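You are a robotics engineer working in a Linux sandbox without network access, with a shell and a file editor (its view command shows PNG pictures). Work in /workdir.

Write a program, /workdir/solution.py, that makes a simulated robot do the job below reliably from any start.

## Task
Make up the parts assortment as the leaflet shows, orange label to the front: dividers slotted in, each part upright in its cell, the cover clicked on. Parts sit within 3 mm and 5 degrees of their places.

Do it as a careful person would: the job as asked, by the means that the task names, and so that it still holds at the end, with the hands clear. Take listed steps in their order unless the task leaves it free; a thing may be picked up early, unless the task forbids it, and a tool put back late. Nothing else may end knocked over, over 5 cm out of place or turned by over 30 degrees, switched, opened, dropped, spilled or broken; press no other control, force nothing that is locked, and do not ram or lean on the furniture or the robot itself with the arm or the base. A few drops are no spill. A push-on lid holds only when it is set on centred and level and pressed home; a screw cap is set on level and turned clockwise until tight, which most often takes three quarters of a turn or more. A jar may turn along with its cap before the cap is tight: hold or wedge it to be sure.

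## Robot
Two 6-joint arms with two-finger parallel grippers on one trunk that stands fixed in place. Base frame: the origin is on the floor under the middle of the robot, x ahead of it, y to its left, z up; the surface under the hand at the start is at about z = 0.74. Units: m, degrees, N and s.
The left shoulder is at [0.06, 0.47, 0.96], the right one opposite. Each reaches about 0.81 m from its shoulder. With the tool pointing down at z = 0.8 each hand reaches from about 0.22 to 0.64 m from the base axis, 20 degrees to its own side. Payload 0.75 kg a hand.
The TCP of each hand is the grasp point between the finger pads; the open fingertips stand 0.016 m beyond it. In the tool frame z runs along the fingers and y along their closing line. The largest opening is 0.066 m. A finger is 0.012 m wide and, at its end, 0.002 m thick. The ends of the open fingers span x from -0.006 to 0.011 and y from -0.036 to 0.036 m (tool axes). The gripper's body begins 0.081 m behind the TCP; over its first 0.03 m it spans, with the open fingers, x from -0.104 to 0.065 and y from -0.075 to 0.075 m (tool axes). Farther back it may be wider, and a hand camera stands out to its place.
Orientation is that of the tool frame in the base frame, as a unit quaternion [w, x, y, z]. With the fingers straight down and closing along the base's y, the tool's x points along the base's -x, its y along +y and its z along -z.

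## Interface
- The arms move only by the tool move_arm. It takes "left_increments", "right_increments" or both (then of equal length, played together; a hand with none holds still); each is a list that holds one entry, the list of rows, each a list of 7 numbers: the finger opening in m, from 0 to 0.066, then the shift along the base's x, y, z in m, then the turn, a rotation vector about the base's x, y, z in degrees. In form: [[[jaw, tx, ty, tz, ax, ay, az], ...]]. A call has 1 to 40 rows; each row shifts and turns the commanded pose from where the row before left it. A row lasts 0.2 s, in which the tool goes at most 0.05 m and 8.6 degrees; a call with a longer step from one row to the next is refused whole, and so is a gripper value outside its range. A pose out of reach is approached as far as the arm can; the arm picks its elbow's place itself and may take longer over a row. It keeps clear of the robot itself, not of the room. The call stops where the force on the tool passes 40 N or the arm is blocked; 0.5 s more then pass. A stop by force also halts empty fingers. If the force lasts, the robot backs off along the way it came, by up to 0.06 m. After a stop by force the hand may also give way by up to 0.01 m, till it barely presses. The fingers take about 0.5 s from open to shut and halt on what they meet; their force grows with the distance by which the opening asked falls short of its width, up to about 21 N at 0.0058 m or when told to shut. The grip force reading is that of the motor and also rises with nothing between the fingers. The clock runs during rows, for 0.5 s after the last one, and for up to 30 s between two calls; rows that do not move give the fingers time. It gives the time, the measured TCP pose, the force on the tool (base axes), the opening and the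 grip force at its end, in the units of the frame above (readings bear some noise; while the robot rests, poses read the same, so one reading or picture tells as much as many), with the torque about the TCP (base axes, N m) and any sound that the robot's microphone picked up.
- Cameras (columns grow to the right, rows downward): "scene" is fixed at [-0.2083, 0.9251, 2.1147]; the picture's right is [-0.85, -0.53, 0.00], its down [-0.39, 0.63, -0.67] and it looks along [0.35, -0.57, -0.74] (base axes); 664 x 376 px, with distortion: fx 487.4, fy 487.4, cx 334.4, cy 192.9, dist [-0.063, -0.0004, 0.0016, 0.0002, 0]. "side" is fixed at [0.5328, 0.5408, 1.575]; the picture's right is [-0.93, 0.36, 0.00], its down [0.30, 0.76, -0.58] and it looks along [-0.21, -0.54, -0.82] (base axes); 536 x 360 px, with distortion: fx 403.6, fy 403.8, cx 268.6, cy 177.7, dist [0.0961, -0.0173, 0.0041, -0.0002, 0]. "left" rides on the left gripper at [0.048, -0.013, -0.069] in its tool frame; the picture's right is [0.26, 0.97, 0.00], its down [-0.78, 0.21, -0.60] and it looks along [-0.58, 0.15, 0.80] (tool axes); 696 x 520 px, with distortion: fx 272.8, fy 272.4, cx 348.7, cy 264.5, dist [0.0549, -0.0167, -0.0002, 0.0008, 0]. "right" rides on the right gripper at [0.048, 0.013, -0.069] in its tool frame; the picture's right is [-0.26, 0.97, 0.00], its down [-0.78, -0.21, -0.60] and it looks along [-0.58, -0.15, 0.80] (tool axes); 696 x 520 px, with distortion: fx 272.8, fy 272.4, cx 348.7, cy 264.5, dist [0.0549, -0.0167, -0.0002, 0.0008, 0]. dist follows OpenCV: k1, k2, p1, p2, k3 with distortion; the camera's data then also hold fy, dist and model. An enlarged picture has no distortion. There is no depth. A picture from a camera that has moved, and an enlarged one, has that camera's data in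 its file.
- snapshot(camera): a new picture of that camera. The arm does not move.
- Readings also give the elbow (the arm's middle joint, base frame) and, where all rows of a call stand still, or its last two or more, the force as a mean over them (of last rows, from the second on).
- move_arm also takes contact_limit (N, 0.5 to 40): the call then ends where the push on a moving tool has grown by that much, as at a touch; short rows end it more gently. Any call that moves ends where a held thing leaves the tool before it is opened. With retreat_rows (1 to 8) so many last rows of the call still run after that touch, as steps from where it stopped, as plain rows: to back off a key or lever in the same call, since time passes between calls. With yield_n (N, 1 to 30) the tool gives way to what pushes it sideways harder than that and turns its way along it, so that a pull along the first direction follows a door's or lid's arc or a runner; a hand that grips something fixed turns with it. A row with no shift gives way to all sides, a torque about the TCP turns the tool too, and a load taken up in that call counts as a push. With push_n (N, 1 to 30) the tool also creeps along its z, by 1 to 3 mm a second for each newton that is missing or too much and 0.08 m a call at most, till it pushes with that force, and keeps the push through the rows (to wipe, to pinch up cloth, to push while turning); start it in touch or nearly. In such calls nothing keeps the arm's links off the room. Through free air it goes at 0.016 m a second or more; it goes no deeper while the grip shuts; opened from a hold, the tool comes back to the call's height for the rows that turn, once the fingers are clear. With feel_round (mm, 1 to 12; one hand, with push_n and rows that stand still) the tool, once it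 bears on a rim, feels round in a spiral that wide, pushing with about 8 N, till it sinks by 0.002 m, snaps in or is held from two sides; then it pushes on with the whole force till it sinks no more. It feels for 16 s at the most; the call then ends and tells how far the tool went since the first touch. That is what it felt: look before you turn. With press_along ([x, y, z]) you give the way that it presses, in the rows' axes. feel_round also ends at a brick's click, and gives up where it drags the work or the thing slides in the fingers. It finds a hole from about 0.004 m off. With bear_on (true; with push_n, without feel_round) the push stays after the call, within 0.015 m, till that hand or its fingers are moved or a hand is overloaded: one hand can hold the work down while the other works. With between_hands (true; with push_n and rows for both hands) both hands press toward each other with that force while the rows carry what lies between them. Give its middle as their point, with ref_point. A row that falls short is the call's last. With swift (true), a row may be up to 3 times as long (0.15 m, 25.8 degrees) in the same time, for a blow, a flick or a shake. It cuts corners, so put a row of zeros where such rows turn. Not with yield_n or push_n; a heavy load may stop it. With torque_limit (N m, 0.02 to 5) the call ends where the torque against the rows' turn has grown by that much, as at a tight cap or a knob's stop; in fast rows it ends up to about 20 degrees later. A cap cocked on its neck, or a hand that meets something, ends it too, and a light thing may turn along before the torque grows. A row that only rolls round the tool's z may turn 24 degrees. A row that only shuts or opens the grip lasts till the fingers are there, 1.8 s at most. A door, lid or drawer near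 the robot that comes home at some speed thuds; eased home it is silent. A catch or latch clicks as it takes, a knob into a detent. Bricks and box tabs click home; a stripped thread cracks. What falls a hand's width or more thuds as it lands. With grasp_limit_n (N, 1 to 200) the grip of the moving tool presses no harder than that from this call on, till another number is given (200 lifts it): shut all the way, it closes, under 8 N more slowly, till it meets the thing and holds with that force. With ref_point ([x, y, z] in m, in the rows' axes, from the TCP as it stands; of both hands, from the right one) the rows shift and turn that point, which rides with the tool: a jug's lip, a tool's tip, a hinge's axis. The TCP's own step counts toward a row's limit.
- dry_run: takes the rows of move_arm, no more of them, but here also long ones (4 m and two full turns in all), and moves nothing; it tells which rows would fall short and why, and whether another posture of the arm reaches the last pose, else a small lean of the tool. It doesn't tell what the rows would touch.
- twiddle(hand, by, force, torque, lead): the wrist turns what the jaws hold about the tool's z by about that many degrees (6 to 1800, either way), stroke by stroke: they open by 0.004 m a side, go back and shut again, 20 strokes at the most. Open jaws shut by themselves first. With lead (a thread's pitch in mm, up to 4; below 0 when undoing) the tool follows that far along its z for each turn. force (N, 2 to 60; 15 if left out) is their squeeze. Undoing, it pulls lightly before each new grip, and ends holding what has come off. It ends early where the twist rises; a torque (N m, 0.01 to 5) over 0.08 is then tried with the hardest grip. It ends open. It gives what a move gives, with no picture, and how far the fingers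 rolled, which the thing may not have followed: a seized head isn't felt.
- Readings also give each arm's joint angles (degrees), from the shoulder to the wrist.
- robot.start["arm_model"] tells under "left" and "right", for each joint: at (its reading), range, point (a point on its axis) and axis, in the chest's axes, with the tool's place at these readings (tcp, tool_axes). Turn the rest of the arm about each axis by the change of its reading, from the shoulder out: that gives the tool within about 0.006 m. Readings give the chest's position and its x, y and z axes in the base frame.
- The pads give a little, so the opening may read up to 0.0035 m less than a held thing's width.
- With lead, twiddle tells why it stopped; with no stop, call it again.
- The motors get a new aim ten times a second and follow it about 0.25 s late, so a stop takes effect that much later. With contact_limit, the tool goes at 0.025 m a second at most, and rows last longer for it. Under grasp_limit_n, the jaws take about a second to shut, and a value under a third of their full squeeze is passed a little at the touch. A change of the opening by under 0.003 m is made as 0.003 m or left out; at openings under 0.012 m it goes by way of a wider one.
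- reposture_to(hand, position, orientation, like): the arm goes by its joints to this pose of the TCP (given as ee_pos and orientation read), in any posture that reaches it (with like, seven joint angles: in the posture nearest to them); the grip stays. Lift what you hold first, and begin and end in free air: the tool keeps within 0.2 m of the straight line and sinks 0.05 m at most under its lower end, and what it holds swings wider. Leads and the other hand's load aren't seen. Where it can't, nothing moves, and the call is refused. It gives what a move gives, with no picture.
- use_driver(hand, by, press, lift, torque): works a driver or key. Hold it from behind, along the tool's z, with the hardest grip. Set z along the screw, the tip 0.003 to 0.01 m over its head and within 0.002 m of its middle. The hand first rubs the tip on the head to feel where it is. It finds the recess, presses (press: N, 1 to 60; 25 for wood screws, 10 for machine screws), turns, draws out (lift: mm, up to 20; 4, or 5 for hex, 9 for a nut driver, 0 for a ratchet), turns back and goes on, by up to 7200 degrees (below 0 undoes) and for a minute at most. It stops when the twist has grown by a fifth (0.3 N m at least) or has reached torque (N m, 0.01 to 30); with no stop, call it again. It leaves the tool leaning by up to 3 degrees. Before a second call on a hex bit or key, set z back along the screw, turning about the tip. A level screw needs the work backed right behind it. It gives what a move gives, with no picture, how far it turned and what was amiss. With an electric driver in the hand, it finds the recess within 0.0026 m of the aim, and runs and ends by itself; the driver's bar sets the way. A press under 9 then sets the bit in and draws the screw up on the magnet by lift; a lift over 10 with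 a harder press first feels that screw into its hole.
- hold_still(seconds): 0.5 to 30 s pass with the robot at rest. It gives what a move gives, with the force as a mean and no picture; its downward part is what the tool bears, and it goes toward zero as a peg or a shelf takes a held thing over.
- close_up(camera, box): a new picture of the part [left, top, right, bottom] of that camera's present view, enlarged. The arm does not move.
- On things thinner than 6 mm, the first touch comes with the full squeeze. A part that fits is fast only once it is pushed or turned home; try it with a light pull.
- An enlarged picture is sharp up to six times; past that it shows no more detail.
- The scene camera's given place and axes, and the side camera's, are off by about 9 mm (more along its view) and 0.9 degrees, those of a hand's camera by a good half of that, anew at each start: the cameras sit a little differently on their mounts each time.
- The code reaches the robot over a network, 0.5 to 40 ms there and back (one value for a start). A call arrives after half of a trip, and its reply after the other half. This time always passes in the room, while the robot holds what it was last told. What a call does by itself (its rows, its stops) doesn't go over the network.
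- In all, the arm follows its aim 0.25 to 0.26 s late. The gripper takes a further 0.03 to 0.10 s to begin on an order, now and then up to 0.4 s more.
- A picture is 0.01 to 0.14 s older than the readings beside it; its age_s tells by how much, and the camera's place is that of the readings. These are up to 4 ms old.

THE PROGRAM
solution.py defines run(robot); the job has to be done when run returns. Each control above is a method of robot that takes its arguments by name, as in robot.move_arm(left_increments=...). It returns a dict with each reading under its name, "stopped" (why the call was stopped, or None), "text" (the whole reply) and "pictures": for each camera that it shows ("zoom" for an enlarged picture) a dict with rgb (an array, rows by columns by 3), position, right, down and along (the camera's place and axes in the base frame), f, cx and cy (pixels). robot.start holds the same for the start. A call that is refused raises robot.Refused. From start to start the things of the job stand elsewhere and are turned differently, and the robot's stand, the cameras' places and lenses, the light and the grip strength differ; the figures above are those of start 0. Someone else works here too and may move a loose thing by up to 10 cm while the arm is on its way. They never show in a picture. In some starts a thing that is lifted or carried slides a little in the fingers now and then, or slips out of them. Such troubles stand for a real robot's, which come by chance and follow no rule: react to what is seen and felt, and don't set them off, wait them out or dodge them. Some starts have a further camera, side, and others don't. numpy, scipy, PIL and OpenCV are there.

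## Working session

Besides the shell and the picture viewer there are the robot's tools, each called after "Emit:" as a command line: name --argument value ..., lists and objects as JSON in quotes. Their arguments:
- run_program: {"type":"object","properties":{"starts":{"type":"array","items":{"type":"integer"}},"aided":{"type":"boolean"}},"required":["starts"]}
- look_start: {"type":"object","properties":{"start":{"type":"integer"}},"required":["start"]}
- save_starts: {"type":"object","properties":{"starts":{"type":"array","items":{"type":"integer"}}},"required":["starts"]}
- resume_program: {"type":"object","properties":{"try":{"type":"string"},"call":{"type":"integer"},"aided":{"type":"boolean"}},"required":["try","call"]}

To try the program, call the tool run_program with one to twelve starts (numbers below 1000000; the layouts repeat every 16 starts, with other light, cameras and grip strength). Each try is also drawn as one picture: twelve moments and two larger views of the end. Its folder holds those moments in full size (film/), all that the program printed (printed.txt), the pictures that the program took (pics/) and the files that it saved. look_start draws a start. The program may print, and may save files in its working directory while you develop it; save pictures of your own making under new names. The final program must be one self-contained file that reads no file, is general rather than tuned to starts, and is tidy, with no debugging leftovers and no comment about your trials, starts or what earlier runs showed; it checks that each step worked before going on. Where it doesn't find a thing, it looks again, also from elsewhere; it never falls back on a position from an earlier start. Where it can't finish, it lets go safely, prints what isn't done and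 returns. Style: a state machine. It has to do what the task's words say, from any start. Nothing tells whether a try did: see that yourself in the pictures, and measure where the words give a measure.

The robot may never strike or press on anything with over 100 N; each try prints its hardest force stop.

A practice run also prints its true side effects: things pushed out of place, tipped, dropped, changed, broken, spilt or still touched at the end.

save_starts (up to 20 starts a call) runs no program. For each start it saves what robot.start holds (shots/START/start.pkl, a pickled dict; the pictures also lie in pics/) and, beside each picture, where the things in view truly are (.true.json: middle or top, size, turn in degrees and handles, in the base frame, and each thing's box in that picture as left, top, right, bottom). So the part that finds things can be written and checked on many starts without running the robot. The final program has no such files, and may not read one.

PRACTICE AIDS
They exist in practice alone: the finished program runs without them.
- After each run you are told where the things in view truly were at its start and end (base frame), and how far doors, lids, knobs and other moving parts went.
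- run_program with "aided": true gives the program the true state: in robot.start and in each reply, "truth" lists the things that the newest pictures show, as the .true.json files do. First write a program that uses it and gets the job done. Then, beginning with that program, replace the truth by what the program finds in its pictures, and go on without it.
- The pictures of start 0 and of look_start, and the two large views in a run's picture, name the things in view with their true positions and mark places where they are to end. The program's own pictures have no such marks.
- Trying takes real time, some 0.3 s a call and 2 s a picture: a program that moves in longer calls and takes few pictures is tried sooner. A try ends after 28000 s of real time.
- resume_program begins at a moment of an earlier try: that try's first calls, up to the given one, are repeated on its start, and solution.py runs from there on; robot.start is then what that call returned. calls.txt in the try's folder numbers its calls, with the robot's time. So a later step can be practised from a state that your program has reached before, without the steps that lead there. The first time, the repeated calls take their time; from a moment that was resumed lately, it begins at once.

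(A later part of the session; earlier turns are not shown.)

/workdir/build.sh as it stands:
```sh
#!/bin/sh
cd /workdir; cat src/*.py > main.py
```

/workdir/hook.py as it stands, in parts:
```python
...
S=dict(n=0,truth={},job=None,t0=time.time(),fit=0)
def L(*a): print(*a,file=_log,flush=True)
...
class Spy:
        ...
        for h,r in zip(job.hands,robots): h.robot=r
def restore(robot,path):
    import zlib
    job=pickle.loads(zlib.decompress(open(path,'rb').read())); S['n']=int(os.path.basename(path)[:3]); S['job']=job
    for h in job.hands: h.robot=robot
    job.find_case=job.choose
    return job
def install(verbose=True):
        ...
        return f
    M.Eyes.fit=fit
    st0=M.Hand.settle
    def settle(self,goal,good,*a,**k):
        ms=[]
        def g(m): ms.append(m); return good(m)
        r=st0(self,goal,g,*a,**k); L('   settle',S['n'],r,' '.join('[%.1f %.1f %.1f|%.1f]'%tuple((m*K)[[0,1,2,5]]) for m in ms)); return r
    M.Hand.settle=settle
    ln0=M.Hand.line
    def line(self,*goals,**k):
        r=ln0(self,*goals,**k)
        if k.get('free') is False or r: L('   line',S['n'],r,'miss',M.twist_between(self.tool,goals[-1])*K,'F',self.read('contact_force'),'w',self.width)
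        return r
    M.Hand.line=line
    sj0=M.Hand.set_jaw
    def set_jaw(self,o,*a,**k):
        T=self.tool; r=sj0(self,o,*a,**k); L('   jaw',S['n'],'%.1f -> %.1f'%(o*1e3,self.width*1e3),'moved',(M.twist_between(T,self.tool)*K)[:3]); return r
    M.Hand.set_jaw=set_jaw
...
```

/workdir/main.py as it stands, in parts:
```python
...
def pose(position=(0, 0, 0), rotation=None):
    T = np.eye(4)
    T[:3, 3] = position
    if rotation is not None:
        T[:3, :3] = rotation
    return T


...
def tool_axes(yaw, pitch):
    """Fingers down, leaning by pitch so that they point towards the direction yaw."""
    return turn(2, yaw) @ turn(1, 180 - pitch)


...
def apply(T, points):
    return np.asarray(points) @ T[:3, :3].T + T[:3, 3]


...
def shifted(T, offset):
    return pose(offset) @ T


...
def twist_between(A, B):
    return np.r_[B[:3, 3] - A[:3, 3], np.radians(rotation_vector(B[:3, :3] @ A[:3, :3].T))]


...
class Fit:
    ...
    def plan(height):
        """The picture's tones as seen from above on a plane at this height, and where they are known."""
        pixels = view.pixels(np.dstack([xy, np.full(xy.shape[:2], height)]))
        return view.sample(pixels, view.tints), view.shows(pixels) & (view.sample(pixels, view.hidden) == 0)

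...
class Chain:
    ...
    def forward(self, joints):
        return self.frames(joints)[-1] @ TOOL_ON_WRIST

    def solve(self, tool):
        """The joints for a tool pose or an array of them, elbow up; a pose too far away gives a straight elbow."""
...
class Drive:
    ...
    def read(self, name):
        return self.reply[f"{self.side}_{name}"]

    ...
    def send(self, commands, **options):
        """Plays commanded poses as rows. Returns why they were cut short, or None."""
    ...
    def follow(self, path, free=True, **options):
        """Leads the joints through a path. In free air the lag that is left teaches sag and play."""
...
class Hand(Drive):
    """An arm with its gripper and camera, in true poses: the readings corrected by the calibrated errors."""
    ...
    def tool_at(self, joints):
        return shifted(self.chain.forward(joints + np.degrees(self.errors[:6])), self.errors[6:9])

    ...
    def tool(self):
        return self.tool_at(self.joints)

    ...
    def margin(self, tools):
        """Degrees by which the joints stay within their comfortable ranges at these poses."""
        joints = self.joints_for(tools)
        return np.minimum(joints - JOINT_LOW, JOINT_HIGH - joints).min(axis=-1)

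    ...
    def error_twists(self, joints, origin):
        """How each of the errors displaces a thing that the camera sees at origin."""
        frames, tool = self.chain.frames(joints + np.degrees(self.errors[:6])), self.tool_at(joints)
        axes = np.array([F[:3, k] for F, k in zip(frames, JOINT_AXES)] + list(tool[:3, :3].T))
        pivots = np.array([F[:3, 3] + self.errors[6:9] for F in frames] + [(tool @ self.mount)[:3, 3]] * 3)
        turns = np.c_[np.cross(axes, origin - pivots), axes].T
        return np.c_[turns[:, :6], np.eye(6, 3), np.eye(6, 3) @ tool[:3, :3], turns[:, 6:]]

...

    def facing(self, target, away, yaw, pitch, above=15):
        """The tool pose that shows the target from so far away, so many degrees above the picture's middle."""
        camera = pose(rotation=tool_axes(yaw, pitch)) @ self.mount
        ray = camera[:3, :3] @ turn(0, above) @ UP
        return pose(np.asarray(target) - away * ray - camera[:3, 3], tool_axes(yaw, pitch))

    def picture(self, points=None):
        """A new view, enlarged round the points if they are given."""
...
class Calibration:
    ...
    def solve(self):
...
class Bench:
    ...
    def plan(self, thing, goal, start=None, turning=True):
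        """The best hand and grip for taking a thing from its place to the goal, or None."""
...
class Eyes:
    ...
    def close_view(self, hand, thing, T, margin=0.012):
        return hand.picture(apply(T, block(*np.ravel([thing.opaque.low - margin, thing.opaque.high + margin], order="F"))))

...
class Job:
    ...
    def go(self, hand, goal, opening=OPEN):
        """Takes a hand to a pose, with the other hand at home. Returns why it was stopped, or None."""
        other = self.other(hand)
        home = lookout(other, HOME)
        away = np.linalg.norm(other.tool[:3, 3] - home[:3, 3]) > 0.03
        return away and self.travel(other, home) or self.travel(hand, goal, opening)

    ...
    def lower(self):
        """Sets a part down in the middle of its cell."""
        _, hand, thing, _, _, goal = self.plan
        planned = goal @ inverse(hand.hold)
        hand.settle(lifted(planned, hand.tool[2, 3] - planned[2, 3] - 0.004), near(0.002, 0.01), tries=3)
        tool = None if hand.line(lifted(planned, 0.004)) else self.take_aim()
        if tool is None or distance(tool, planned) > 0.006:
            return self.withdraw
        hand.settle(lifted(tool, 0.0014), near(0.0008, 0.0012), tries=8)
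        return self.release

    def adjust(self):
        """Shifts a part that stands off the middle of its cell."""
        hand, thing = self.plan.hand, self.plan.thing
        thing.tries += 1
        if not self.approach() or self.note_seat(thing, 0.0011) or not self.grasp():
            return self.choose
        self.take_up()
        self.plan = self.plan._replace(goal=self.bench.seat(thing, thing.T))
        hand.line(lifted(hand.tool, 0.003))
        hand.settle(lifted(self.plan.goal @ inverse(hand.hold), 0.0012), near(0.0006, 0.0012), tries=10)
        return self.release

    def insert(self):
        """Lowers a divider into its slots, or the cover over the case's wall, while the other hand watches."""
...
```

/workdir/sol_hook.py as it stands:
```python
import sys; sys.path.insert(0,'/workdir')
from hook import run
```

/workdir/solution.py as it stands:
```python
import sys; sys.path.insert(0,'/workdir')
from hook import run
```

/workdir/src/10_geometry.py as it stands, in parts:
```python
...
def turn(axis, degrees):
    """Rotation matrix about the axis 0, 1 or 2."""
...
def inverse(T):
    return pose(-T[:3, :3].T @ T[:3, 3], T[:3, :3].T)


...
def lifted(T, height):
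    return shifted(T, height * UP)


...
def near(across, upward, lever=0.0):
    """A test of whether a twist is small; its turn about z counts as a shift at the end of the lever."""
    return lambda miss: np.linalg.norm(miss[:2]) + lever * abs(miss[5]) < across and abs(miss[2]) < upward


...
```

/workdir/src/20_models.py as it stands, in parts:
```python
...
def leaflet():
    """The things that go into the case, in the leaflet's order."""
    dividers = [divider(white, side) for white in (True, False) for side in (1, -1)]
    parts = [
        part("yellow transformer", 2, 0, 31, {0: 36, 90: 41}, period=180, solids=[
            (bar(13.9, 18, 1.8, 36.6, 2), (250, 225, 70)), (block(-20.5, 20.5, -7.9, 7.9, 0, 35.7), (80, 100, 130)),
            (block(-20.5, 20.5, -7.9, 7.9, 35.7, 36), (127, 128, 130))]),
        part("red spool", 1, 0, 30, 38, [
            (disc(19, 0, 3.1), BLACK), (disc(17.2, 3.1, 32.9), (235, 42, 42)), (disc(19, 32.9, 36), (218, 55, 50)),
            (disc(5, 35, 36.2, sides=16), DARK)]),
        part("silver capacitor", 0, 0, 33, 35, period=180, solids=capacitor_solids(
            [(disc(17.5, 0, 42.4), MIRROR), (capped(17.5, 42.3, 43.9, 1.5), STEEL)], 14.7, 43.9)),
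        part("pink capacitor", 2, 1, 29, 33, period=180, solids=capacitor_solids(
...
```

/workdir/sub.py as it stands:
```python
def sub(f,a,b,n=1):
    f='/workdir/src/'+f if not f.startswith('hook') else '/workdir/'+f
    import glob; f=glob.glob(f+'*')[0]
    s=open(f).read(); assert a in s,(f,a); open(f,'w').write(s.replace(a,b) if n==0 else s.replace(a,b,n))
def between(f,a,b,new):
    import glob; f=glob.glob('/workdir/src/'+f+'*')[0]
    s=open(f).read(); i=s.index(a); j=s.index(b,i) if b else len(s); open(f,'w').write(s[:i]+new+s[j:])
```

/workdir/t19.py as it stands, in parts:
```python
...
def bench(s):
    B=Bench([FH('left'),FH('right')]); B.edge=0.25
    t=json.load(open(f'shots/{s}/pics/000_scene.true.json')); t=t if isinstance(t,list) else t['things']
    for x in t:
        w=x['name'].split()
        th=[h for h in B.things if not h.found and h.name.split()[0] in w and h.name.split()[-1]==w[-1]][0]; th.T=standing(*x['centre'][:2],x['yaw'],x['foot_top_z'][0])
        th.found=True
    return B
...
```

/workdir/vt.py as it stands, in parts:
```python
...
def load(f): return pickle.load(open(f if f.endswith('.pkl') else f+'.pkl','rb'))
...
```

```bash
cd /workdir; awk '/^PICK 223/{f=1} /^PICK 316/{f=0} f' runs/028_start0/log.txt | grep -v 'measure case' | cut -c1-200 | sed 's/ transformer//; s/  */ /g'
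```

```text
PICK 223 t276 yellow left pitch 21 cost 3.7 (452.3 379.7 -0.0 y45.3 t0.6) -> (399.3 -59.2 4.1 y-90.6 t0.3)
 fit 226 measure yellow e0.87 c0.79 v1.00 n343 OK (452.2 379.2 0.3 y45.5 t0.4) d [-0.01 -0.46 0.26 -0.34 -0.19 0.21]
 fit 228 measure yellow e0.83 c0.74 v1.00 n306 OK (452.5 379.4 0.6 y45.1 t0.8) d [ 0.22 0.18 0.65 -0.65 -0.39 -0.4 ]
 settle 230 True [-1.5 1.8 -0.9|-0.0] [0.2 2.4 0.3|0.6] [0.1 0.5 0.5|-0.0]
 jaw 231 0.0 -> 35.6 moved [0.19 0.2 0.1 ]
 settle 233 True [0.0 0.0 35.0|0.0] [1.9 -0.5 4.2|-0.4] [-0.1 -0.7 2.2|-0.2]
 fit 234 load yellow e0.81 c0.62 v1.00 n310 OK (452.1 380.5 33.6 y45.3 t0.7) d [-0.58 0.43 0.14 -0.22 0.12 -0.06]
 fit 234 load yellow e0.81 c0.62 v1.00 n310 OK (452.1 380.5 33.6 y45.3 t0.7) d [-0.58 0.43 0.15 -0.22 0.12 -0.06]
 carry 234 t287
 fit 236 load yellow e0.74 c0.59 v1.00 n310 OK (394.8 -57.7 35.7 y-90.8 t0.6) d [-1.08 -1.14 -0.19 0.03 -0.18 -0.08]
 fit 236 load yellow e0.74 c0.59 v1.00 n313 OK (394.7 -57.8 35.6 y-90.8 t0.6) d [-1.1 -1.16 -0.22 0.02 -0.14 -0.09]
 lower 237 t293
 settle 239 True [3.8 -0.9 -4.0|0.1] [-0.8 -3.2 4.4|-0.1] [0.4 -0.7 2.3|-0.0]
 fit 242 load yellow e0.71 c0.41 v0.94 n273 OK (399.3 -58.3 4.0 y-90.8 t0.9) d [-0.87 0.09 -2.25 -0.78 0.38 -0.13]
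 fit 242 load yellow e0.69 c0.41 v0.94 n271 OK (399.4 -57.9 3.9 y-90.5 t0.9) d [-0.79 0.41 -2.33 0.96 0.23 0.17]
 settle 246 True [-0.9 -1.1 1.6|0.2] [-2.2 -3.0 -0.4|-0.3] [-1.1 1.1 0.5|-0.1] [0.9 -1.1 1.6|0.1] [-0.2 0.3 0.7|-0.2]
 release 246 t302
 jaw 247 44.6 -> 44.6 moved [ 0.49 -0.6 0.4 ]
 fit 250 measure yellow e0.79 c0.54 v1.00 n294 OK (400.9 -60.1 2.8 y-89.2 t0.3) d [ 2.57 -1.06 -0.44 0.06 0.03 1.51]
 CHECK yellow False [ 2.6 -1.1 -0.4 0.1 0. 1.5]
ADJUST 250 t305 yellow left pitch 20 cost 2.9 (400.9 -60.1 2.8 y-89.2 t0.3) -> (398.4 -59.0 3.3 y-90.7 t0.3)
 fit 253 measure yellow e0.76 c0.54 v1.00 n309 OK (401.0 -60.1 2.9 y-89.2 t0.0) d [-0.01 0.08 -0.17 0.07 -0.24 0.01]
 CHECK yellow False [ 2.6 -1. -0.6 0.1 -0.2 1.5]
 settle 256 True [0.5 2.6 -3.9|-0.1] [1.6 1.0 -0.7|0.2] [-0.9 0.3 -0.2|-0.0]
 jaw 257 0.0 -> 35.6 moved [-0.1 -0.1 0. ]
 settle 268 False [-2.3 -0.4 1.5|-1.3] [0.8 -0.9 1.7|0.1] [1.1 -1.0 1.9|0.1] [0.6 -0.5 2.0|-0.2] [1.8 -1.2 -0.0|0.2] [-1.4 0.1 -1.5|-0.1] [0.0 0.9 -1.3|0.1] [0.5 0.1 1.6|0.1] [0.7 -1.2 1.7|0.3] [0.9
 release 268 t320
 jaw 269 44.6 -> 44.6 moved [ 0.1 -0.1 0.19]
 fit 272 measure yellow e0.75 c0.60 v0.97 n289 OK (397.3 -57.1 2.8 y-90.9 t0.2) d [-1.09 2. -0.6 0.18 -0.03 -0.25]
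 CHECK yellow False [-1.1 2. -0.6 0.2 -0. -0.3]
ADJUST 272 t324 yellow left pitch 21 cost 2.9 (397.3 -57.1 2.8 y-90.9 t0.2) -> (398.4 -59.1 3.4 y-90.7 t0.3)
 fit 275 measure yellow e0.75 c0.56 v0.96 n290 OK (397.2 -57.1 3.2 y-90.9 t0.3) d [-0.11 0.03 -0.1 0.06 0.13 0. ]
 CHECK yellow False [-1.2 2. -0.7 0.2 0.1 -0.3]
 settle 280 True [-1.5 0.6 -0.5|-0.2] [-0.6 -0.7 2.1|-0.5] [0.6 -1.1 2.2|-0.1] [-1.1 1.6 -3.8|0.1] [-0.2 0.4 0.7|-0.1]
 jaw 281 0.0 -> 35.6 moved [ 0. -0.2 0.1]
 settle 292 False [2.6 -3.2 1.7|0.7] [-2.0 -0.7 1.6|-0.0] [1.1 -1.2 1.8|-0.2] [1.0 -1.9 1.6|0.1] [-0.7 0.6 0.2|-0.0] [1.6 -0.9 0.7|0.1] [1.1 0.4 -1.8|0.2] [0.4 -0.2 1.7|0.3] [-0.9 0.8 -0.8|0.2] [0.8
 release 292 t340
 jaw 293 44.6 -> 44.6 moved [-0.2 0.2 -0.01]
 fit 296 measure yellow e0.75 c0.57 v1.00 n317 OK (400.8 -63.0 3.0 y-90.9 t0.1) d [ 2.36 -3.61 -0.43 0.29 -0.08 -0.22]
 CHECK yellow False [ 2.4 -3.6 -0.4 0.3 -0.1 -0.2]
ADJUST 296 t344 yellow left pitch 21 cost 2.9 (400.8 -63.0 3.0 y-90.9 t0.1) -> (398.5 -59.4 3.4 y-90.7 t0.3)
 fit 299 measure yellow e0.73 c0.55 v1.00 n325 OK (400.7 -62.9 3.2 y-91.0 t0.1) d [-0.11 -0.09 -0.04 0.02 -0.02 -0.11]
 CHECK yellow False [ 2.2 -3.7 -0.5 0.3 -0.1 -0.3]
 settle 304 False [-0.9 0.1 -2.4|0.1] [-0.5 -1.8 -0.9|0.0] [-0.6 2.6 -4.7|-0.3] [1.3 0.0 1.6|-0.2] [1.3 -0.4 1.7|0.1]
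 jaw 305 0.0 -> 35.6 moved [-0.1 0.2 0.1]
 settle 312 True [-0.2 3.6 1.5|0.3] [1.3 -0.1 1.3|-0.0] [2.3 -0.7 1.5|0.1] [-2.4 -0.7 0.3|-0.3] [0.6 -1.4 1.2|0.2] [-0.4 0.6 -1.0|0.1] [0.2 -0.3 -0.9|0.2]
 release 312 t356
 jaw 313 44.6 -> 44.6 moved [ 0.2 -0.3 0.39]
 fit 316 measure yellow e0.75 c0.57 v0.98 n278 OK (399.1 -58.4 3.1 y-91.0 t0.3) d [ 0.75 0.56 -0.58 0.17 -0.02 -0.28]
 CHECK yellow True [ 0.7 0.6 -0.6 0.2 -0. -0.3]
```

```bash
cd /workdir; ls *.py | tr '\n' ' '; grep -E '^ +settle' runs/028_start0/log.txt | grep False | cut -c1-330 | head -8
```

```text
dev.py dev2.py e.py e1.py e2.py e3.py ex1.py ex2.py ex3.py hook.py main.py main_old.py md.py md2.py mont.py sol_hook.py solution.py sub.py t1.py t10.py t11.py t12.py t13.py t14.py t15.py t16.py t17.py t18.py t19.py t2.py t20.py t21.py t22.py t23.py t24.py t25.py t26.py t27.py t28.py t29.py t3.py t30.py t4.py t5.py t6.py t7.py t8.py t9.py tab.py vt.py    settle 268 False [-2.3 -0.4 1.5|-1.3] [0.8 -0.9 1.7|0.1] [1.1 -1.0 1.9|0.1] [0.6 -0.5 2.0|-0.2] [1.8 -1.2 -0.0|0.2] [-1.4 0.1 -1.5|-0.1] [0.0 0.9 -1.3|0.1] [0.5 0.1 1.6|0.1] [0.7 -1.2 1.7|0.3] [0.9 0.8 1.6|-0.2] [1.5 -2.1 1.3|0.1]
   settle 292 False [2.6 -3.2 1.7|0.7] [-2.0 -0.7 1.6|-0.0] [1.1 -1.2 1.8|-0.2] [1.0 -1.9 1.6|0.1] [-0.7 0.6 0.2|-0.0] [1.6 -0.9 0.7|0.1] [1.1 0.4 -1.8|0.2] [0.4 -0.2 1.7|0.3] [-0.9 0.8 -0.8|0.2] [0.8 -2.2 1.1|0.1] [-1.7 2.0 -2.5|0.1]
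   settle 304 False [-0.9 0.1 -2.4|0.1] [-0.5 -1.8 -0.9|0.0] [-0.6 2.6 -4.7|-0.3] [1.3 0.0 1.6|-0.2] [1.3 -0.4 1.7|0.1]
   settle 355 False [2.8 1.8 0.2|0.0] [1.2 0.8 -0.0|0.1] [0.8 0.4 0.1|0.1] [0.3 -0.7 -0.2|0.2] [-0.6 -1.3 -0.2|-0.1] [-0.2 1.6 0.2|-0.3] [-0.0 -1.6 -0.1|-0.2] [-1.3 -0.2 -0.2|-0.1] [0.2 0.7 -0.0|0.1] [-0.7 -1.1 0.2|0.2] [-0.8 0.7 0.2|0.0]
   settle 460 False [1.9 -0.6 4.1|-0.1] [2.7 0.7 3.1|0.2] [-0.3 -1.5 0.5|0.1] [-1.1 -1.5 -0.1|-0.0] [-1.1 -1.2 0.6|-0.2]
   settle 499 False [-1.1 -0.1 -3.1|-0.2] [0.1 0.6 1.2|0.2] [-0.6 1.9 -1.0|-0.2] [0.7 -0.6 1.0|-0.2] [-1.3 -0.5 -1.0|0.0] [1.2 -0.8 0.6|0.0] [-1.8 1.1 -1.2|-0.2] [1.4 -1.8 -0.9|-0.3] [0.5 2.0 -0.1|0.2]
   settle 547 False [0.0 0.0 35.0|0.0] [2.8 0.3 9.9|-0.2] [1.8 2.4 7.5|0.3] [0.5 -0.1 5.8|0.0]
   settle 672 False [-0.6 1.5 5.2|0.1] [3.3 -0.1 4.6|0.3] [0.2 0.7 2.3|0.2] [2.5 0.7 1.7|0.1] [-3.3 -0.8 -1.8|-0.4]
```

```bash
cd /workdir; cat > ex4.py <<'E'
import hook
from hook import M,L,np
def nudge(hand,goal,point):
    miss=M.twist_between(hand.tool@M.pose(point),goal@M.pose(point)); q=hand.joints
    J=hand.error_twists(q,M.apply(hand.tool,point))[[0,1,5],3:6]
    d=np.degrees(np.linalg.solve(J,miss[[0,1,5]]))
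    hand.follow([q+np.r_[0,0,0,d]]); return d
def entry(robot):
    job=hook.restore(robot,'/workdir/runs/028_start0/state/223.z'); h=job.hands[0]; rng=np.random.default_rng(0); P=np.array([0,0,0.038])
    for (x,y,pitch) in ((0.40,-0.06,21),(0.30,0.05,0)):
        T=M.pose((x,y,0.84),M.tool_axes(-57,pitch)); job.go(h,T); h.line(T); h.line(T)
        for mode in ('all','wrist','zero'):
            out=[]
            for k in range(24 if mode!='zero' else 10):
                if mode=='wrist' and k%4==0: h.line(T)
                q0=h.joints; d=0
                G=M.shifted(h.tool if mode!='all' else T,np.r_[rng.normal(size=2)*0.0013,0]*(mode!='zero'))
                if mode=='all': h.line(G)
                elif mode=='wrist': d=nudge(h,G,P)
                else: h.send([h.command]*3)
                m=(M.apply(G,P)-M.apply(h.tool,P))*1e3; out.append(m)
                if mode!='all' and k<10: L(mode,m,d,h.joints-q0)
            out=np.array(out); L('RES',x,mode,'rms',np.sqrt((out**2).mean(0)),'median xy %.2f'%np.median(np.hypot(*out[:,:2].T)),'play',h.play,'sag',h.sag)
def run(robot): hook.run(robot,entry)
E
echo "import sys; sys.path.insert(0,'/workdir')
from ex4 import run" > solution.py
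```

```text
(no output)
```

Emit:
resume_program --try "028_start0" --call 223

```text
start 0: the program ran to its end; ended at 521 s after 138 calls; force stops 0; side effects: none; picture: runs/029_start0/film.png
truly, at the start (base frame, m): grey assortment case middle [0.47, -0.013, 0.752], turned -99.0 degrees; long white divider middle [0.288, -0.311, 0.754], turned -78.0 degrees; long white divider middle [0.32, -0.305, 0.754], turned -78.0 degrees; short orange divider middle [0.352, -0.298, 0.754], turned -78.0 degrees; short orange divider middle [0.385, -0.291, 0.754], turned -78.0 degrees; silver capacitor middle [0.556, 0.236, 0.763], turned -10.0 degrees; red wire spool middle [0.304, 0.202, 0.758], turned -180.0 degrees; yellow transformer middle [0.317, -0.09, 0.759], turned 137.0 degrees; green pilot lamp middle [0.659, 0.236, 0.761], turned -3.0 degrees; copper choke middle [0.336, -0.175, 0.758], turned -39.0 degrees; pink capacitor middle [0.456, 0.279, 0.761], turned 85.0 degrees; gold heat sink middle [0.387, 0.206, 0.757], turned 107.0 degrees; cream rheostat middle [0.618, -0.088, 0.763], turned -10.0 degrees; fluted black knob middle [0.385, 0.133, 0.757], turned 127.0 degrees; clear cover middle [0.559, -0.349, 0.775], turned -92.0 degrees; divider stand middle [0.336, -0.301, 0.745], turned -78.0 degrees
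truly, at the end (base frame, m): grey assortment case middle [0.344, -0.006, 0.752], turned -91.0 degrees; long white divider middle [0.37, -0.007, 0.754], turned -91.0 degrees; long white divider middle [0.318, -0.006, 0.754], turned -91.0 degrees; short orange divider middle [0.343, -0.034, 0.754], turned 179.0 degrees; short orange divider middle [0.345, 0.021, 0.754], turned 179.0 degrees; silver capacitor middle [0.556, 0.236, 0.763], turned -10.0 degrees; red wire spool middle [0.304, 0.202, 0.758], turned -180.0 degrees; yellow transformer middle [0.451, 0.373, 0.759], turned -135.0 degrees; green pilot lamp middle [0.659, 0.236, 0.761], turned -3.0 degrees; copper choke middle [0.336, -0.175, 0.758], turned -39.0 degrees; pink capacitor middle [0.456, 0.279, 0.761], turned 85.0 degrees; gold heat sink middle [0.387, 0.206, 0.757], turned 107.0 degrees; cream rheostat middle [0.618, -0.088, 0.763], turned -10.0 degrees; fluted black knob middle [0.385, 0.133, 0.757], turned 127.0 degrees; clear cover middle [0.559, -0.349, 0.775], turned -92.0 degrees; divider stand middle [0.338, -0.3, 0.745], turned -78.0 degrees
```

```bash
cd /workdir; head -23 runs/029_start0/log.txt | cut -c1-150; grep RES runs/029_start0/log.txt
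```

```text
RES 0.4 all rms [1.06 1.61 2.56] median xy 1.49 play [0.34 0.64 0.23 0.2  0.2  0.2 ] sag [ 0.02 -1.52 -0.14 -0.   -0.39  0.13]
wrist [ 1.07 -1.77  0.53] [ 0.87  0.05 -0.25] [ 0.01  0.06 -0.19  0.82  0.81 -0.4 ]
wrist [ 0.31 -1.34 -0.43] [-0.13 -0.41  0.03] [-0.02 -0.05  0.03  0.08 -0.08 -0.06]
wrist [-0.    0.75 -0.1 ] [ 0.13  0.19 -0.03] [ 0.01 -0.03  0.04 -0.   -0.01  0.01]
wrist [ 0.97 -0.89  1.21] [-0.34  0.34  0.11] [ 0.04  0.    0.04 -0.58  0.6   0.08]
wrist [-0.56  0.41  0.59] [ 0.29  0.12 -0.08] [ 0.03  0.11 -0.11  0.28  0.02  0.01]
wrist [-0.2   0.08  0.2 ] [-0.53  0.03  0.15] [-0.04 -0.03  0.13 -0.36 -0.17 -0.14]
wrist [ 0.35  0.55 -0.66] [-0.39 -0.25  0.11] [ 0.06 -0.04  0.05 -0.77 -0.37  0.45]
wrist [ 0.59 -0.06 -0.82] [ 0.47 -0.46 -0.13] [-0.02 -0.01 -0.03  0.4  -0.31 -0.14]
wrist [ 0.43 -0.34  0.  ] [ 0.05 -0.13 -0.02] [0. 0. 0. 0. 0. 0.]
wrist [-1.02 -0.29 -0.23] [ 0.79  0.09 -0.23] [ 0.05  0.07 -0.21  0.91  0.24  0.18]
RES 0.4 wrist rms [0.82 1.   0.97] median xy 1.02 play [0.34 0.66 0.25 0.2  0.2  0.2 ] sag [ 0.08 -1.31 -0.3  -0.21 -0.16  0.18]
zero [ 0.02 -0.2   0.04] 0 [-0.01  0.1  -0.23  0.05  0.28 -0.03]
zero [0.1 0.  0.1] 0 [-0.01 -0.01  0.03  0.   -0.03 -0.01]
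zero [0. 0. 0.] 0 [0. 0. 0. 0. 0. 0.]
zero [ 0.1 -0.1 -0. ] 0 [-0.   -0.04  0.07  0.   -0.03 -0.  ]
zero [0.  0.  0.1] 0 [ 0.    0.01  0.01 -0.   -0.01  0.  ]
zero [0. 0. 0.] 0 [0. 0. 0. 0. 0. 0.]
zero [ 0.1  0.  -0. ] 0 [-0.01 -0.01  0.03  0.   -0.01 -0.01]
zero [0. 0. 0.] 0 [0. 0. 0. 0. 0. 0.]
zero [ 0.  -0.1  0. ] 0 [ 0.01 -0.02  0.04 -0.   -0.02  0.01]
zero [0. 0. 0.] 0 [0. 0. 0. 0. 0. 0.]
RES 0.4 zero rms [0.06 0.08 0.05] median xy 0.05 play [0.34 0.66 0.25 0.2  0.2  0.2 ] sag [ 0.08 -1.31 -0.3  -0.21 -0.16  0.18]
RES 0.4 all rms [1.06 1.61 2.56] median xy 1.49 play [0.34 0.64 0.23 0.2  0.2  0.2 ] sag [ 0.02 -1.52 -0.14 -0.   -0.39  0.13]
RES 0.4 wrist rms [0.82 1.   0.97] median xy 1.02 play [0.34 0.66 0.25 0.2  0.2  0.2 ] sag [ 0.08 -1.31 -0.3  -0.21 -0.16  0.18]
RES 0.4 zero rms [0.06 0.08 0.05] median xy 0.05 play [0.34 0.66 0.25 0.2  0.2  0.2 ] sag [ 0.08 -1.31 -0.3  -0.21 -0.16  0.18]
RES 0.3 all rms [1.58 1.52 0.51] median xy 1.84 play [0.34 0.74 0.32 0.2  0.2  0.2 ] sag [ 0.05 -1.27 -0.26 -0.21 -0.33  0.13]
RES 0.3 wrist rms [0.71 1.05 0.3 ] median xy 1.02 play [0.35 0.75 0.35 0.2  0.2  0.2 ] sag [ 0.08 -1.2  -0.37 -0.05 -0.26  0.28]
RES 0.3 zero rms [0.04 0.06 0.04] median xy 0.05 play [0.35 0.75 0.35 0.2  0.2  0.2 ] sag [ 0.08 -1.2  -0.37 -0.05 -0.26  0.28]
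```

```bash
cd /workdir; cat > ex4.py <<'E'
import hook
from hook import M,L,np
def entry(robot):
    job=hook.restore(robot,'/workdir/runs/028_start0/state/223.z'); h=job.hands[0]
    T=M.pose((0.38,-0.03,0.84),M.tool_axes(-57,14)); job.go(h,T); h.line(T); h.line(T)
    for j,step in ((4,0.1),(3,0.1),(0,0.1),(1,0.2),(2,0.15)):
        a=h.chain.solve(h.command); q0=h.joints; rows=[]
        for s in [1]*10+[-1]*16+[1]*6:
            a[j]+=s*step; h.send([h.chain.forward(a)]*2); rows.append(h.joints-q0)
        rows=np.array(rows); L('J',j,'step',step,' '.join('%.2f'%v for v in rows[:,j])); L('   others sd of diffs',np.diff(rows,axis=0).std(0))
    L(h.reply['text'])
def run(robot): hook.run(robot,entry)
E
```

```text
(no output)
```

Emit:
resume_program --try "028_start0" --call 223

```text
start 0: the program ran to its end; ended at 496 s after 167 calls; force stops 0; side effects: none; picture: runs/030_start0/film.png
truly, at the start (base frame, m): grey assortment case middle [0.47, -0.013, 0.752], turned -99.0 degrees; long white divider middle [0.288, -0.311, 0.754], turned -78.0 degrees; long white divider middle [0.32, -0.305, 0.754], turned -78.0 degrees; short orange divider middle [0.352, -0.298, 0.754], turned -78.0 degrees; short orange divider middle [0.385, -0.291, 0.754], turned -78.0 degrees; silver capacitor middle [0.556, 0.236, 0.763], turned -10.0 degrees; red wire spool middle [0.304, 0.202, 0.758], turned -180.0 degrees; yellow transformer middle [0.317, -0.09, 0.759], turned 137.0 degrees; green pilot lamp middle [0.659, 0.236, 0.761], turned -3.0 degrees; copper choke middle [0.336, -0.175, 0.758], turned -39.0 degrees; pink capacitor middle [0.456, 0.279, 0.761], turned 85.0 degrees; gold heat sink middle [0.387, 0.206, 0.757], turned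 107.0 degrees; cream rheostat middle [0.618, -0.088, 0.763], turned -10.0 degrees; fluted black knob middle [0.385, 0.133, 0.757], turned 127.0 degrees; clear cover middle [0.559, -0.349, 0.775], turned -92.0 degrees; divider stand middle [0.336, -0.301, 0.745], turned -78.0 degrees
truly, at the end (base frame, m): grey assortment case middle [0.344, -0.006, 0.752], turned -91.0 degrees; long white divider middle [0.37, -0.007, 0.754], turned -91.0 degrees; long white divider middle [0.318, -0.006, 0.754], turned -91.0 degrees; short orange divider middle [0.343, -0.034, 0.754], turned 179.0 degrees; short orange divider middle [0.345, 0.021, 0.754], turned 179.0 degrees; silver capacitor middle [0.556, 0.236, 0.763], turned -10.0 degrees; red wire spool middle [0.304, 0.202, 0.758], turned -180.0 degrees; yellow transformer middle [0.451, 0.373, 0.759], turned -135.0 degrees; green pilot lamp middle [0.659, 0.236, 0.761], turned -3.0 degrees; copper choke middle [0.336, -0.175, 0.758], turned -39.0 degrees; pink capacitor middle [0.456, 0.279, 0.761], turned 85.0 degrees; gold heat sink middle [0.387, 0.206, 0.757], turned 107.0 degrees; cream rheostat middle [0.618, -0.088, 0.763], turned -10.0 degrees; fluted black knob middle [0.385, 0.133, 0.757], turned 127.0 degrees; clear cover middle [0.559, -0.349, 0.775], turned -92.0 degrees; divider stand middle [0.338, -0.3, 0.745], turned -78.0 degrees
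```

```bash
cd /workdir; cat runs/030_start0/log.txt | cut -c1-250
```

```text
J 4 step 0.1 -0.06 0.19 0.19 0.22 0.45 0.30 0.27 0.68 0.70 0.95 0.95 0.95 0.52 0.49 0.82 0.60 0.63 0.66 0.64 0.57 0.27 0.23 -0.15 -0.09 -0.09 -0.22 -0.50 -0.71 -0.44 0.15 0.15 0.15
   others sd of diffs [0.02 0.04 0.1  0.05 0.22 0.08]
J 3 step 0.1 0.00 -0.00 -0.00 0.43 0.43 0.42 0.79 0.79 0.79 0.84 0.84 0.84 0.79 0.79 0.84 0.41 0.35 0.35 0.35 0.36 -0.13 -0.05 -0.05 -0.05 -0.05 -0.53 -0.39 -0.40 -0.45 -0.45 -0.45 0.04
   others sd of diffs [0.02 0.05 0.11 0.2  0.16 0.05]
J 0 step 0.1 0.01 0.02 0.04 0.14 0.15 0.24 0.54 0.54 0.65 0.76 0.77 0.78 0.78 0.78 0.78 0.82 0.76 0.70 0.56 0.52 0.41 0.27 0.12 -0.02 -0.14 -0.15 -0.16 -0.16 -0.15 -0.18 -0.16 -0.19
   others sd of diffs [0.09 0.07 0.15 0.07 0.21 0.09]
J 1 step 0.2 0.04 0.11 0.09 0.44 0.53 0.57 1.05 1.03 1.03 1.55 1.59 1.62 1.63 1.59 1.63 1.57 1.62 1.54 1.22 1.17 0.82 0.82 0.20 0.26 0.20 0.01 0.02 -0.03 0.05 0.05 -0.03 -0.01
   others sd of diffs [0.02 0.21 0.15 0.06 0.38 0.06]
J 2 step 0.15 0.09 0.33 0.41 0.56 0.81 1.05 1.24 1.12 1.16 1.42 1.26 1.25 1.04 0.66 0.35 0.31 0.37 0.22 0.30 0.18 0.16 -0.27 -0.39 -0.38 -0.24 -0.66 -0.49 -0.59 -0.59 -0.33 0.05 0.03
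   others sd of diffs [0.03 0.06 0.21 0.08 0.35 0.07]
time_s: 495.9
left_ee_pos: [0.3765, -0.0329, 0.837]
left_orientation: [0.096, 0.452, 0.885, -0.066]
left_contact_force: [2.8, -4.9, 0.5]
left_moment: [0.09, 0.04, 0.01]
left_grip_width: 0.0655
left_finger_force: 0.0
left_joint angles: [57.6, 47.4, 0.0, 59.6, 1.0, 59.6, 3.0]
left_elbow: [0.1999, 0.2499, 1.1191]
right_ee_pos: [0.2714, -0.3702, 0.9993]
right_orientation: [-0.005, -0.142, 0.99, -0.018]
right_contact_force: [-0.3, 0.5, -0.2]
right_moment: [0.0, 0.01, -0.02]
right_grip_width: 0.0659
right_finger_force: 0.1
right_joint angles: [26.8, -21.6, 0.0, 123.5, -1.8, 79.4, 10.8]
right_elbow: [0.0109, -0.4949, 1.2611]
left joints allow a turn about the tool's z of: [170.0, -170.0]
chest position: [-0.0, 0.0002, 0.9599]
chest axes: [[1.0, 0.0, 0.0], [0.0, 1.0, 0.0], [0.0, 0.0, 1.0]]
END 387 calls 0 fits 74s real 1s cpu None
```

```bash
cd /workdir; cp sol_hook.py solution.py; cat > e4.py <<'E'
from sub import *
sub('50','''    def facing(self, target''','''    def trim(self, goal, within, tries=24):
        """Brings the load's foot to the goal. The wrist makes the small level corrections: it lands closer than the arm."""
        for attempt in range(tries):
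            miss, joints = twist_between(self.tool @ self.hold, goal), self.joints
            level = abs(miss[2]) < 0.0017 and np.linalg.norm(miss[3:5]) < 0.022
            if level and np.linalg.norm(miss[:2]) + 0.01 * abs(miss[5]) < within * (1 + attempt / tries):
                return True
            J = self.error_twists(joints, self.load.T[:3, 3])[(0, 1, 5), 3:6]
            turns = np.degrees(np.linalg.lstsq(J, miss[[0, 1, 5]], rcond=None)[0])
            by_wrist = level and np.abs(turns).max() < 1.3
            if self.line(self.tool_at(joints + np.r_[0, 0, 0, turns]) if by_wrist else goal @ inverse(self.hold)):
                break
        return False

    def facing(self, target''')
sub('80',"hand.settle(lifted(tool, 0.0014), near(0.0008, 0.0012), tries=8)","hand.trim(lifted(self.plan.goal, 0.0018), 0.0008)")
sub('80',"""        hand.line(lifted(hand.tool, 0.003))
        hand.settle(lifted(self.plan.goal @ inverse(hand.hold), 0.0012), near(0.0006, 0.0012), tries=10)
""","""        hand.line(lifted(hand.tool, 0.004))
        hand.trim(lifted(self.plan.goal, 0.0018), 0.0007)
""")
sub('hook.py',"""    ln0=M.Hand.line
""","""    tr0=M.Hand.trim
    def trim(self,goal,*a,**k):
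        S['trim']=(goal,[]); r=tr0(self,goal,*a,**k); L('   trim',S['n'],r,' '.join('[%.1f %.1f %.1f]'%tuple((m*K)[:3]) for m in S.pop('trim')[1]+[M.twist_between(self.tool@self.hold,goal)])); return r
    M.Hand.trim=trim
    ln0=M.Hand.line
""")
sub('hook.py',"""        r=ln0(self,*goals,**k)
""","""        if 'trim' in S: S['trim'][1].append(M.twist_between(self.tool@self.hold,S['trim'][0]))
        r=ln0(self,*goals,**k)
""")
E
python3 e4.py; sh build.sh
cat > ex5.py <<'E'
# ring views of the placed parts
import hook,pickle
from hook import M,L,np
def entry(robot):
    import glob
    job=hook.restore(robot,open('/workdir/RESUME').read().strip()); out=[]
    for h in job.hands:
        for th in job.bench.steps[4:13]:
            base=np.degrees(np.arctan2(*(th.middle-h.chain.shoulder)[1::-1]))
            for dy in (0,90,180,270):
                for pitch in (0,10,20):
                    ax=M.turn(2,0); T=M.pose(M.apply(th.T,(0,0,0.03+0.055)),M.tool_axes(base,pitch)@M.turn(2,dy-(360 if dy>180 else 0)-(15 if dy==180 else 0)))@M.pose(-M.PAD)
                    if h.margin(T)>4: break
                else: continue
                if h is job.hands[1] and dy not in (0,180): continue
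                job.go(h,T,0.046); v=h.picture(); z=job.eyes.close_view(h,th,th.T)
                out.append(dict(name=th.name,side=h.side,dy=dy,views=[dict(rgb=w.rgb,f=w.focal[0],fy=w.focal[1],cx=w.centre[0],cy=w.centre[1],position=w.camera[:3,3],right=w.camera[:3,0],down=w.camera[:3,1],along=w.camera[:3,2]) for w in (v,z)],tool=h.tool,width=h.width))
    pickle.dump(dict(shots=out,world=[(t.name,t.T,t.found,t.base and t.base.name) for t in job.bench.things]),open('ring.pkl','wb'))
def run(robot): hook.run(robot,entry)
E
for s in 1 5 6; do grep inspect runs/028_start$s/log.txt; done; sed -n '/^class View/,/def pixels/p' src/30_vision.py; grep -n -A6 "^def tool_axes" src/10_geometry.py
```

```text
 inspect 643 t735
 inspect 543 t618
 inspect 522 t612
class View:
    """A picture without distortion and the pose of its camera (x right, y down, z along)."""

    def __init__(self, picture, camera=None):
        self.focal = np.array([picture["f"], picture.get("fy", picture["f"])], float)
        self.centre = np.array([picture["cx"], picture["cy"]], float)
        self.rgb, self.border = np.ascontiguousarray(picture["rgb"]), 4
        if picture.get("dist") is not None:
            K = np.array([[self.focal[0], 0, self.centre[0]], [0, self.focal[1], self.centre[1]], [0, 0, 1]])
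            maps = cv2.initUndistortRectifyMap(K, np.array(picture["dist"], float), None, K, self.rgb.shape[1::-1], cv2.CV_32FC1)
            self.rgb = cv2.remap(self.rgb, *maps, cv2.INTER_LINEAR, borderMode=cv2.BORDER_REPLICATE)
            self.border = 16
        axes = np.array([picture["right"], picture["down"], picture["along"]], float).T
        self.camera = pose(picture["position"], Rotation.from_matrix(axes).as_matrix()) if camera is None else camera
        self.size = np.array(self.rgb.shape[1::-1])
        self.tones = opponent(cv2.GaussianBlur(self.rgb.astype(np.float32), (0, 0), 0.8))

    def tints(self):
        """The tones as they would be if the table had its usual colour."""
        tones = self.tones[::4, ::4].reshape(-1, 3)
        table = tones[(tones[:, 1] < -0.12) & (tones[:, 0] > 3)]
        return self.tones - (np.median(table, axis=0) - opponent(TABLE_BLUE) if len(table) > 200 else 0)

    def hidden(self):
        """A mask of what the fingers hide."""
        mask, (shape, tool) = np.zeros(self.size[::-1], np.uint8), self.fingers
        for corners in apply(tool, shape.points).reshape(-1, 8, 3):
            cv2.fillConvexPoly(mask, cv2.convexHull(np.clip(self.pixels(corners), -3e4, 3e4).astype(np.int32)), 255)
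        return cv2.dilate(mask, np.ones((7, 7)))

    @property
    def eye(self):
        return self.camera[:3, 3]

    def pixels(self, points):
42:def tool_axes(yaw, pitch):
43-    """Fingers down, leaning by pitch so that they point towards the direction yaw."""
44-    return turn(2, yaw) @ turn(1, 180 - pitch)
45-
46-
47-def inverse(T):
48-    return pose(-T[:3, :3].T @ T[:3, 3], T[:3, :3].T)
```

```bash
cd /workdir; python3 - <<'E'
from sub import *
sub('hook.py',"""def restore(robot,path):
    import zlib
""","""def restore(robot,path=None):
    import zlib
    def when(p):
        d,n=os.path.dirname(os.path.dirname(p)),int(os.path.basename(p)[:3])
        return [float(l.split()[1]) for l in open(d+'/calls.txt') if l.split()[0]==str(n)][0]
    path=path or min(['/workdir/runs/%s/state/%03d.z'%(l.split()[0],int(l.split()[1])) for l in open('/workdir/RESUME')],key=lambda p:abs(when(p)-robot.start['time_s']))
""")
s=open('ex5.py').read().replace(",open('/workdir/RESUME').read().strip()",""); open('ex5.py','w').write(s)
E
printf '028_start1 643\n028_start5 543\n028_start6 522\n' > RESUME; head -3 runs/028_start1/calls.txt; echo "import sys; sys.path.insert(0,'/workdir')
from ex5 import run" > solution.py
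cat > sol_resume.py <<'E'
import sys; sys.path.insert(0,'/workdir')
import hook
def run(robot): hook.run(robot,lambda r: hook.restore(r).run())
E
```

```text
1 0.8 s reposture_to
2 1.5 s reposture_to
3 5.6 s move_arm
```

Emit:
resume_program --try "028_start1" --call 643

```text
start 1: the program ran to its end; ended at 1208 s after 175 calls; force stops 0; side effects: none; picture: runs/031_start1/film.png
truly, at the start (base frame, m): grey assortment case middle [0.467, -0.037, 0.752], turned 1.0 degrees; long white divider middle [0.296, -0.284, 0.754], turned -81.0 degrees; long white divider middle [0.328, -0.278, 0.754], turned -81.0 degrees; short orange divider middle [0.361, -0.273, 0.754], turned -81.0 degrees; short orange divider middle [0.393, -0.268, 0.754], turned -81.0 degrees; silver capacitor middle [0.348, 0.255, 0.763], turned 11.0 degrees; red wire spool middle [0.605, 0.111, 0.758], turned -112.0 degrees; yellow transformer middle [0.327, -0.106, 0.759], turned 63.0 degrees; green pilot lamp middle [0.367, 0.378, 0.761], turned -42.0 degrees; copper choke middle [0.629, -0.085, 0.758], turned -46.0 degrees; pink capacitor middle [0.306, -0.007, 0.761], turned 106.0 degrees; gold heat sink middle [0.477, 0.287, 0.757], turned 28.0 degrees; cream rheostat middle [0.561, 0.226, 0.763], turned 34.0 degrees; fluted black knob middle [0.416, 0.089, 0.757], turned 96.0 degrees; clear cover middle [0.556, -0.284, 0.775], turned -95.0 degrees; divider stand middle [0.344, -0.276, 0.745], turned -81.0 degrees
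truly, at the end (base frame, m): grey assortment case middle [0.337, 0.007, 0.752], turned -89.0 degrees; long white divider middle [0.363, 0.008, 0.754], turned -89.0 degrees; long white divider middle [0.311, 0.007, 0.754], turned -89.0 degrees; short orange divider middle [0.338, -0.02, 0.754], turned -179.0 degrees; short orange divider middle [0.336, 0.035, 0.754], turned -179.0 degrees; silver capacitor middle [0.389, 0.065, 0.767], turned -89.0 degrees; red wire spool middle [0.388, 0.008, 0.762], turned -109.0 degrees; yellow transformer middle [0.39, -0.046, 0.763], turned -89.0 degrees; green pilot lamp middle [0.336, 0.062, 0.765], turned -71.0 degrees; copper choke middle [0.336, 0.007, 0.762], turned -55.0 degrees; pink capacitor middle [0.337, -0.048, 0.765], turned 90.0 degrees; gold heat sink middle [0.284, 0.062, 0.761], turned 91.0 degrees; cream rheostat middle [0.287, 0.006, 0.767], turned -73.0 degrees; fluted black knob middle [0.286, -0.048, 0.761], turned 111.0 degrees; clear cover middle [0.556, -0.284, 0.775], turned -95.0 degrees; divider stand middle [0.345, -0.276, 0.745], turned -81.0 degrees
```

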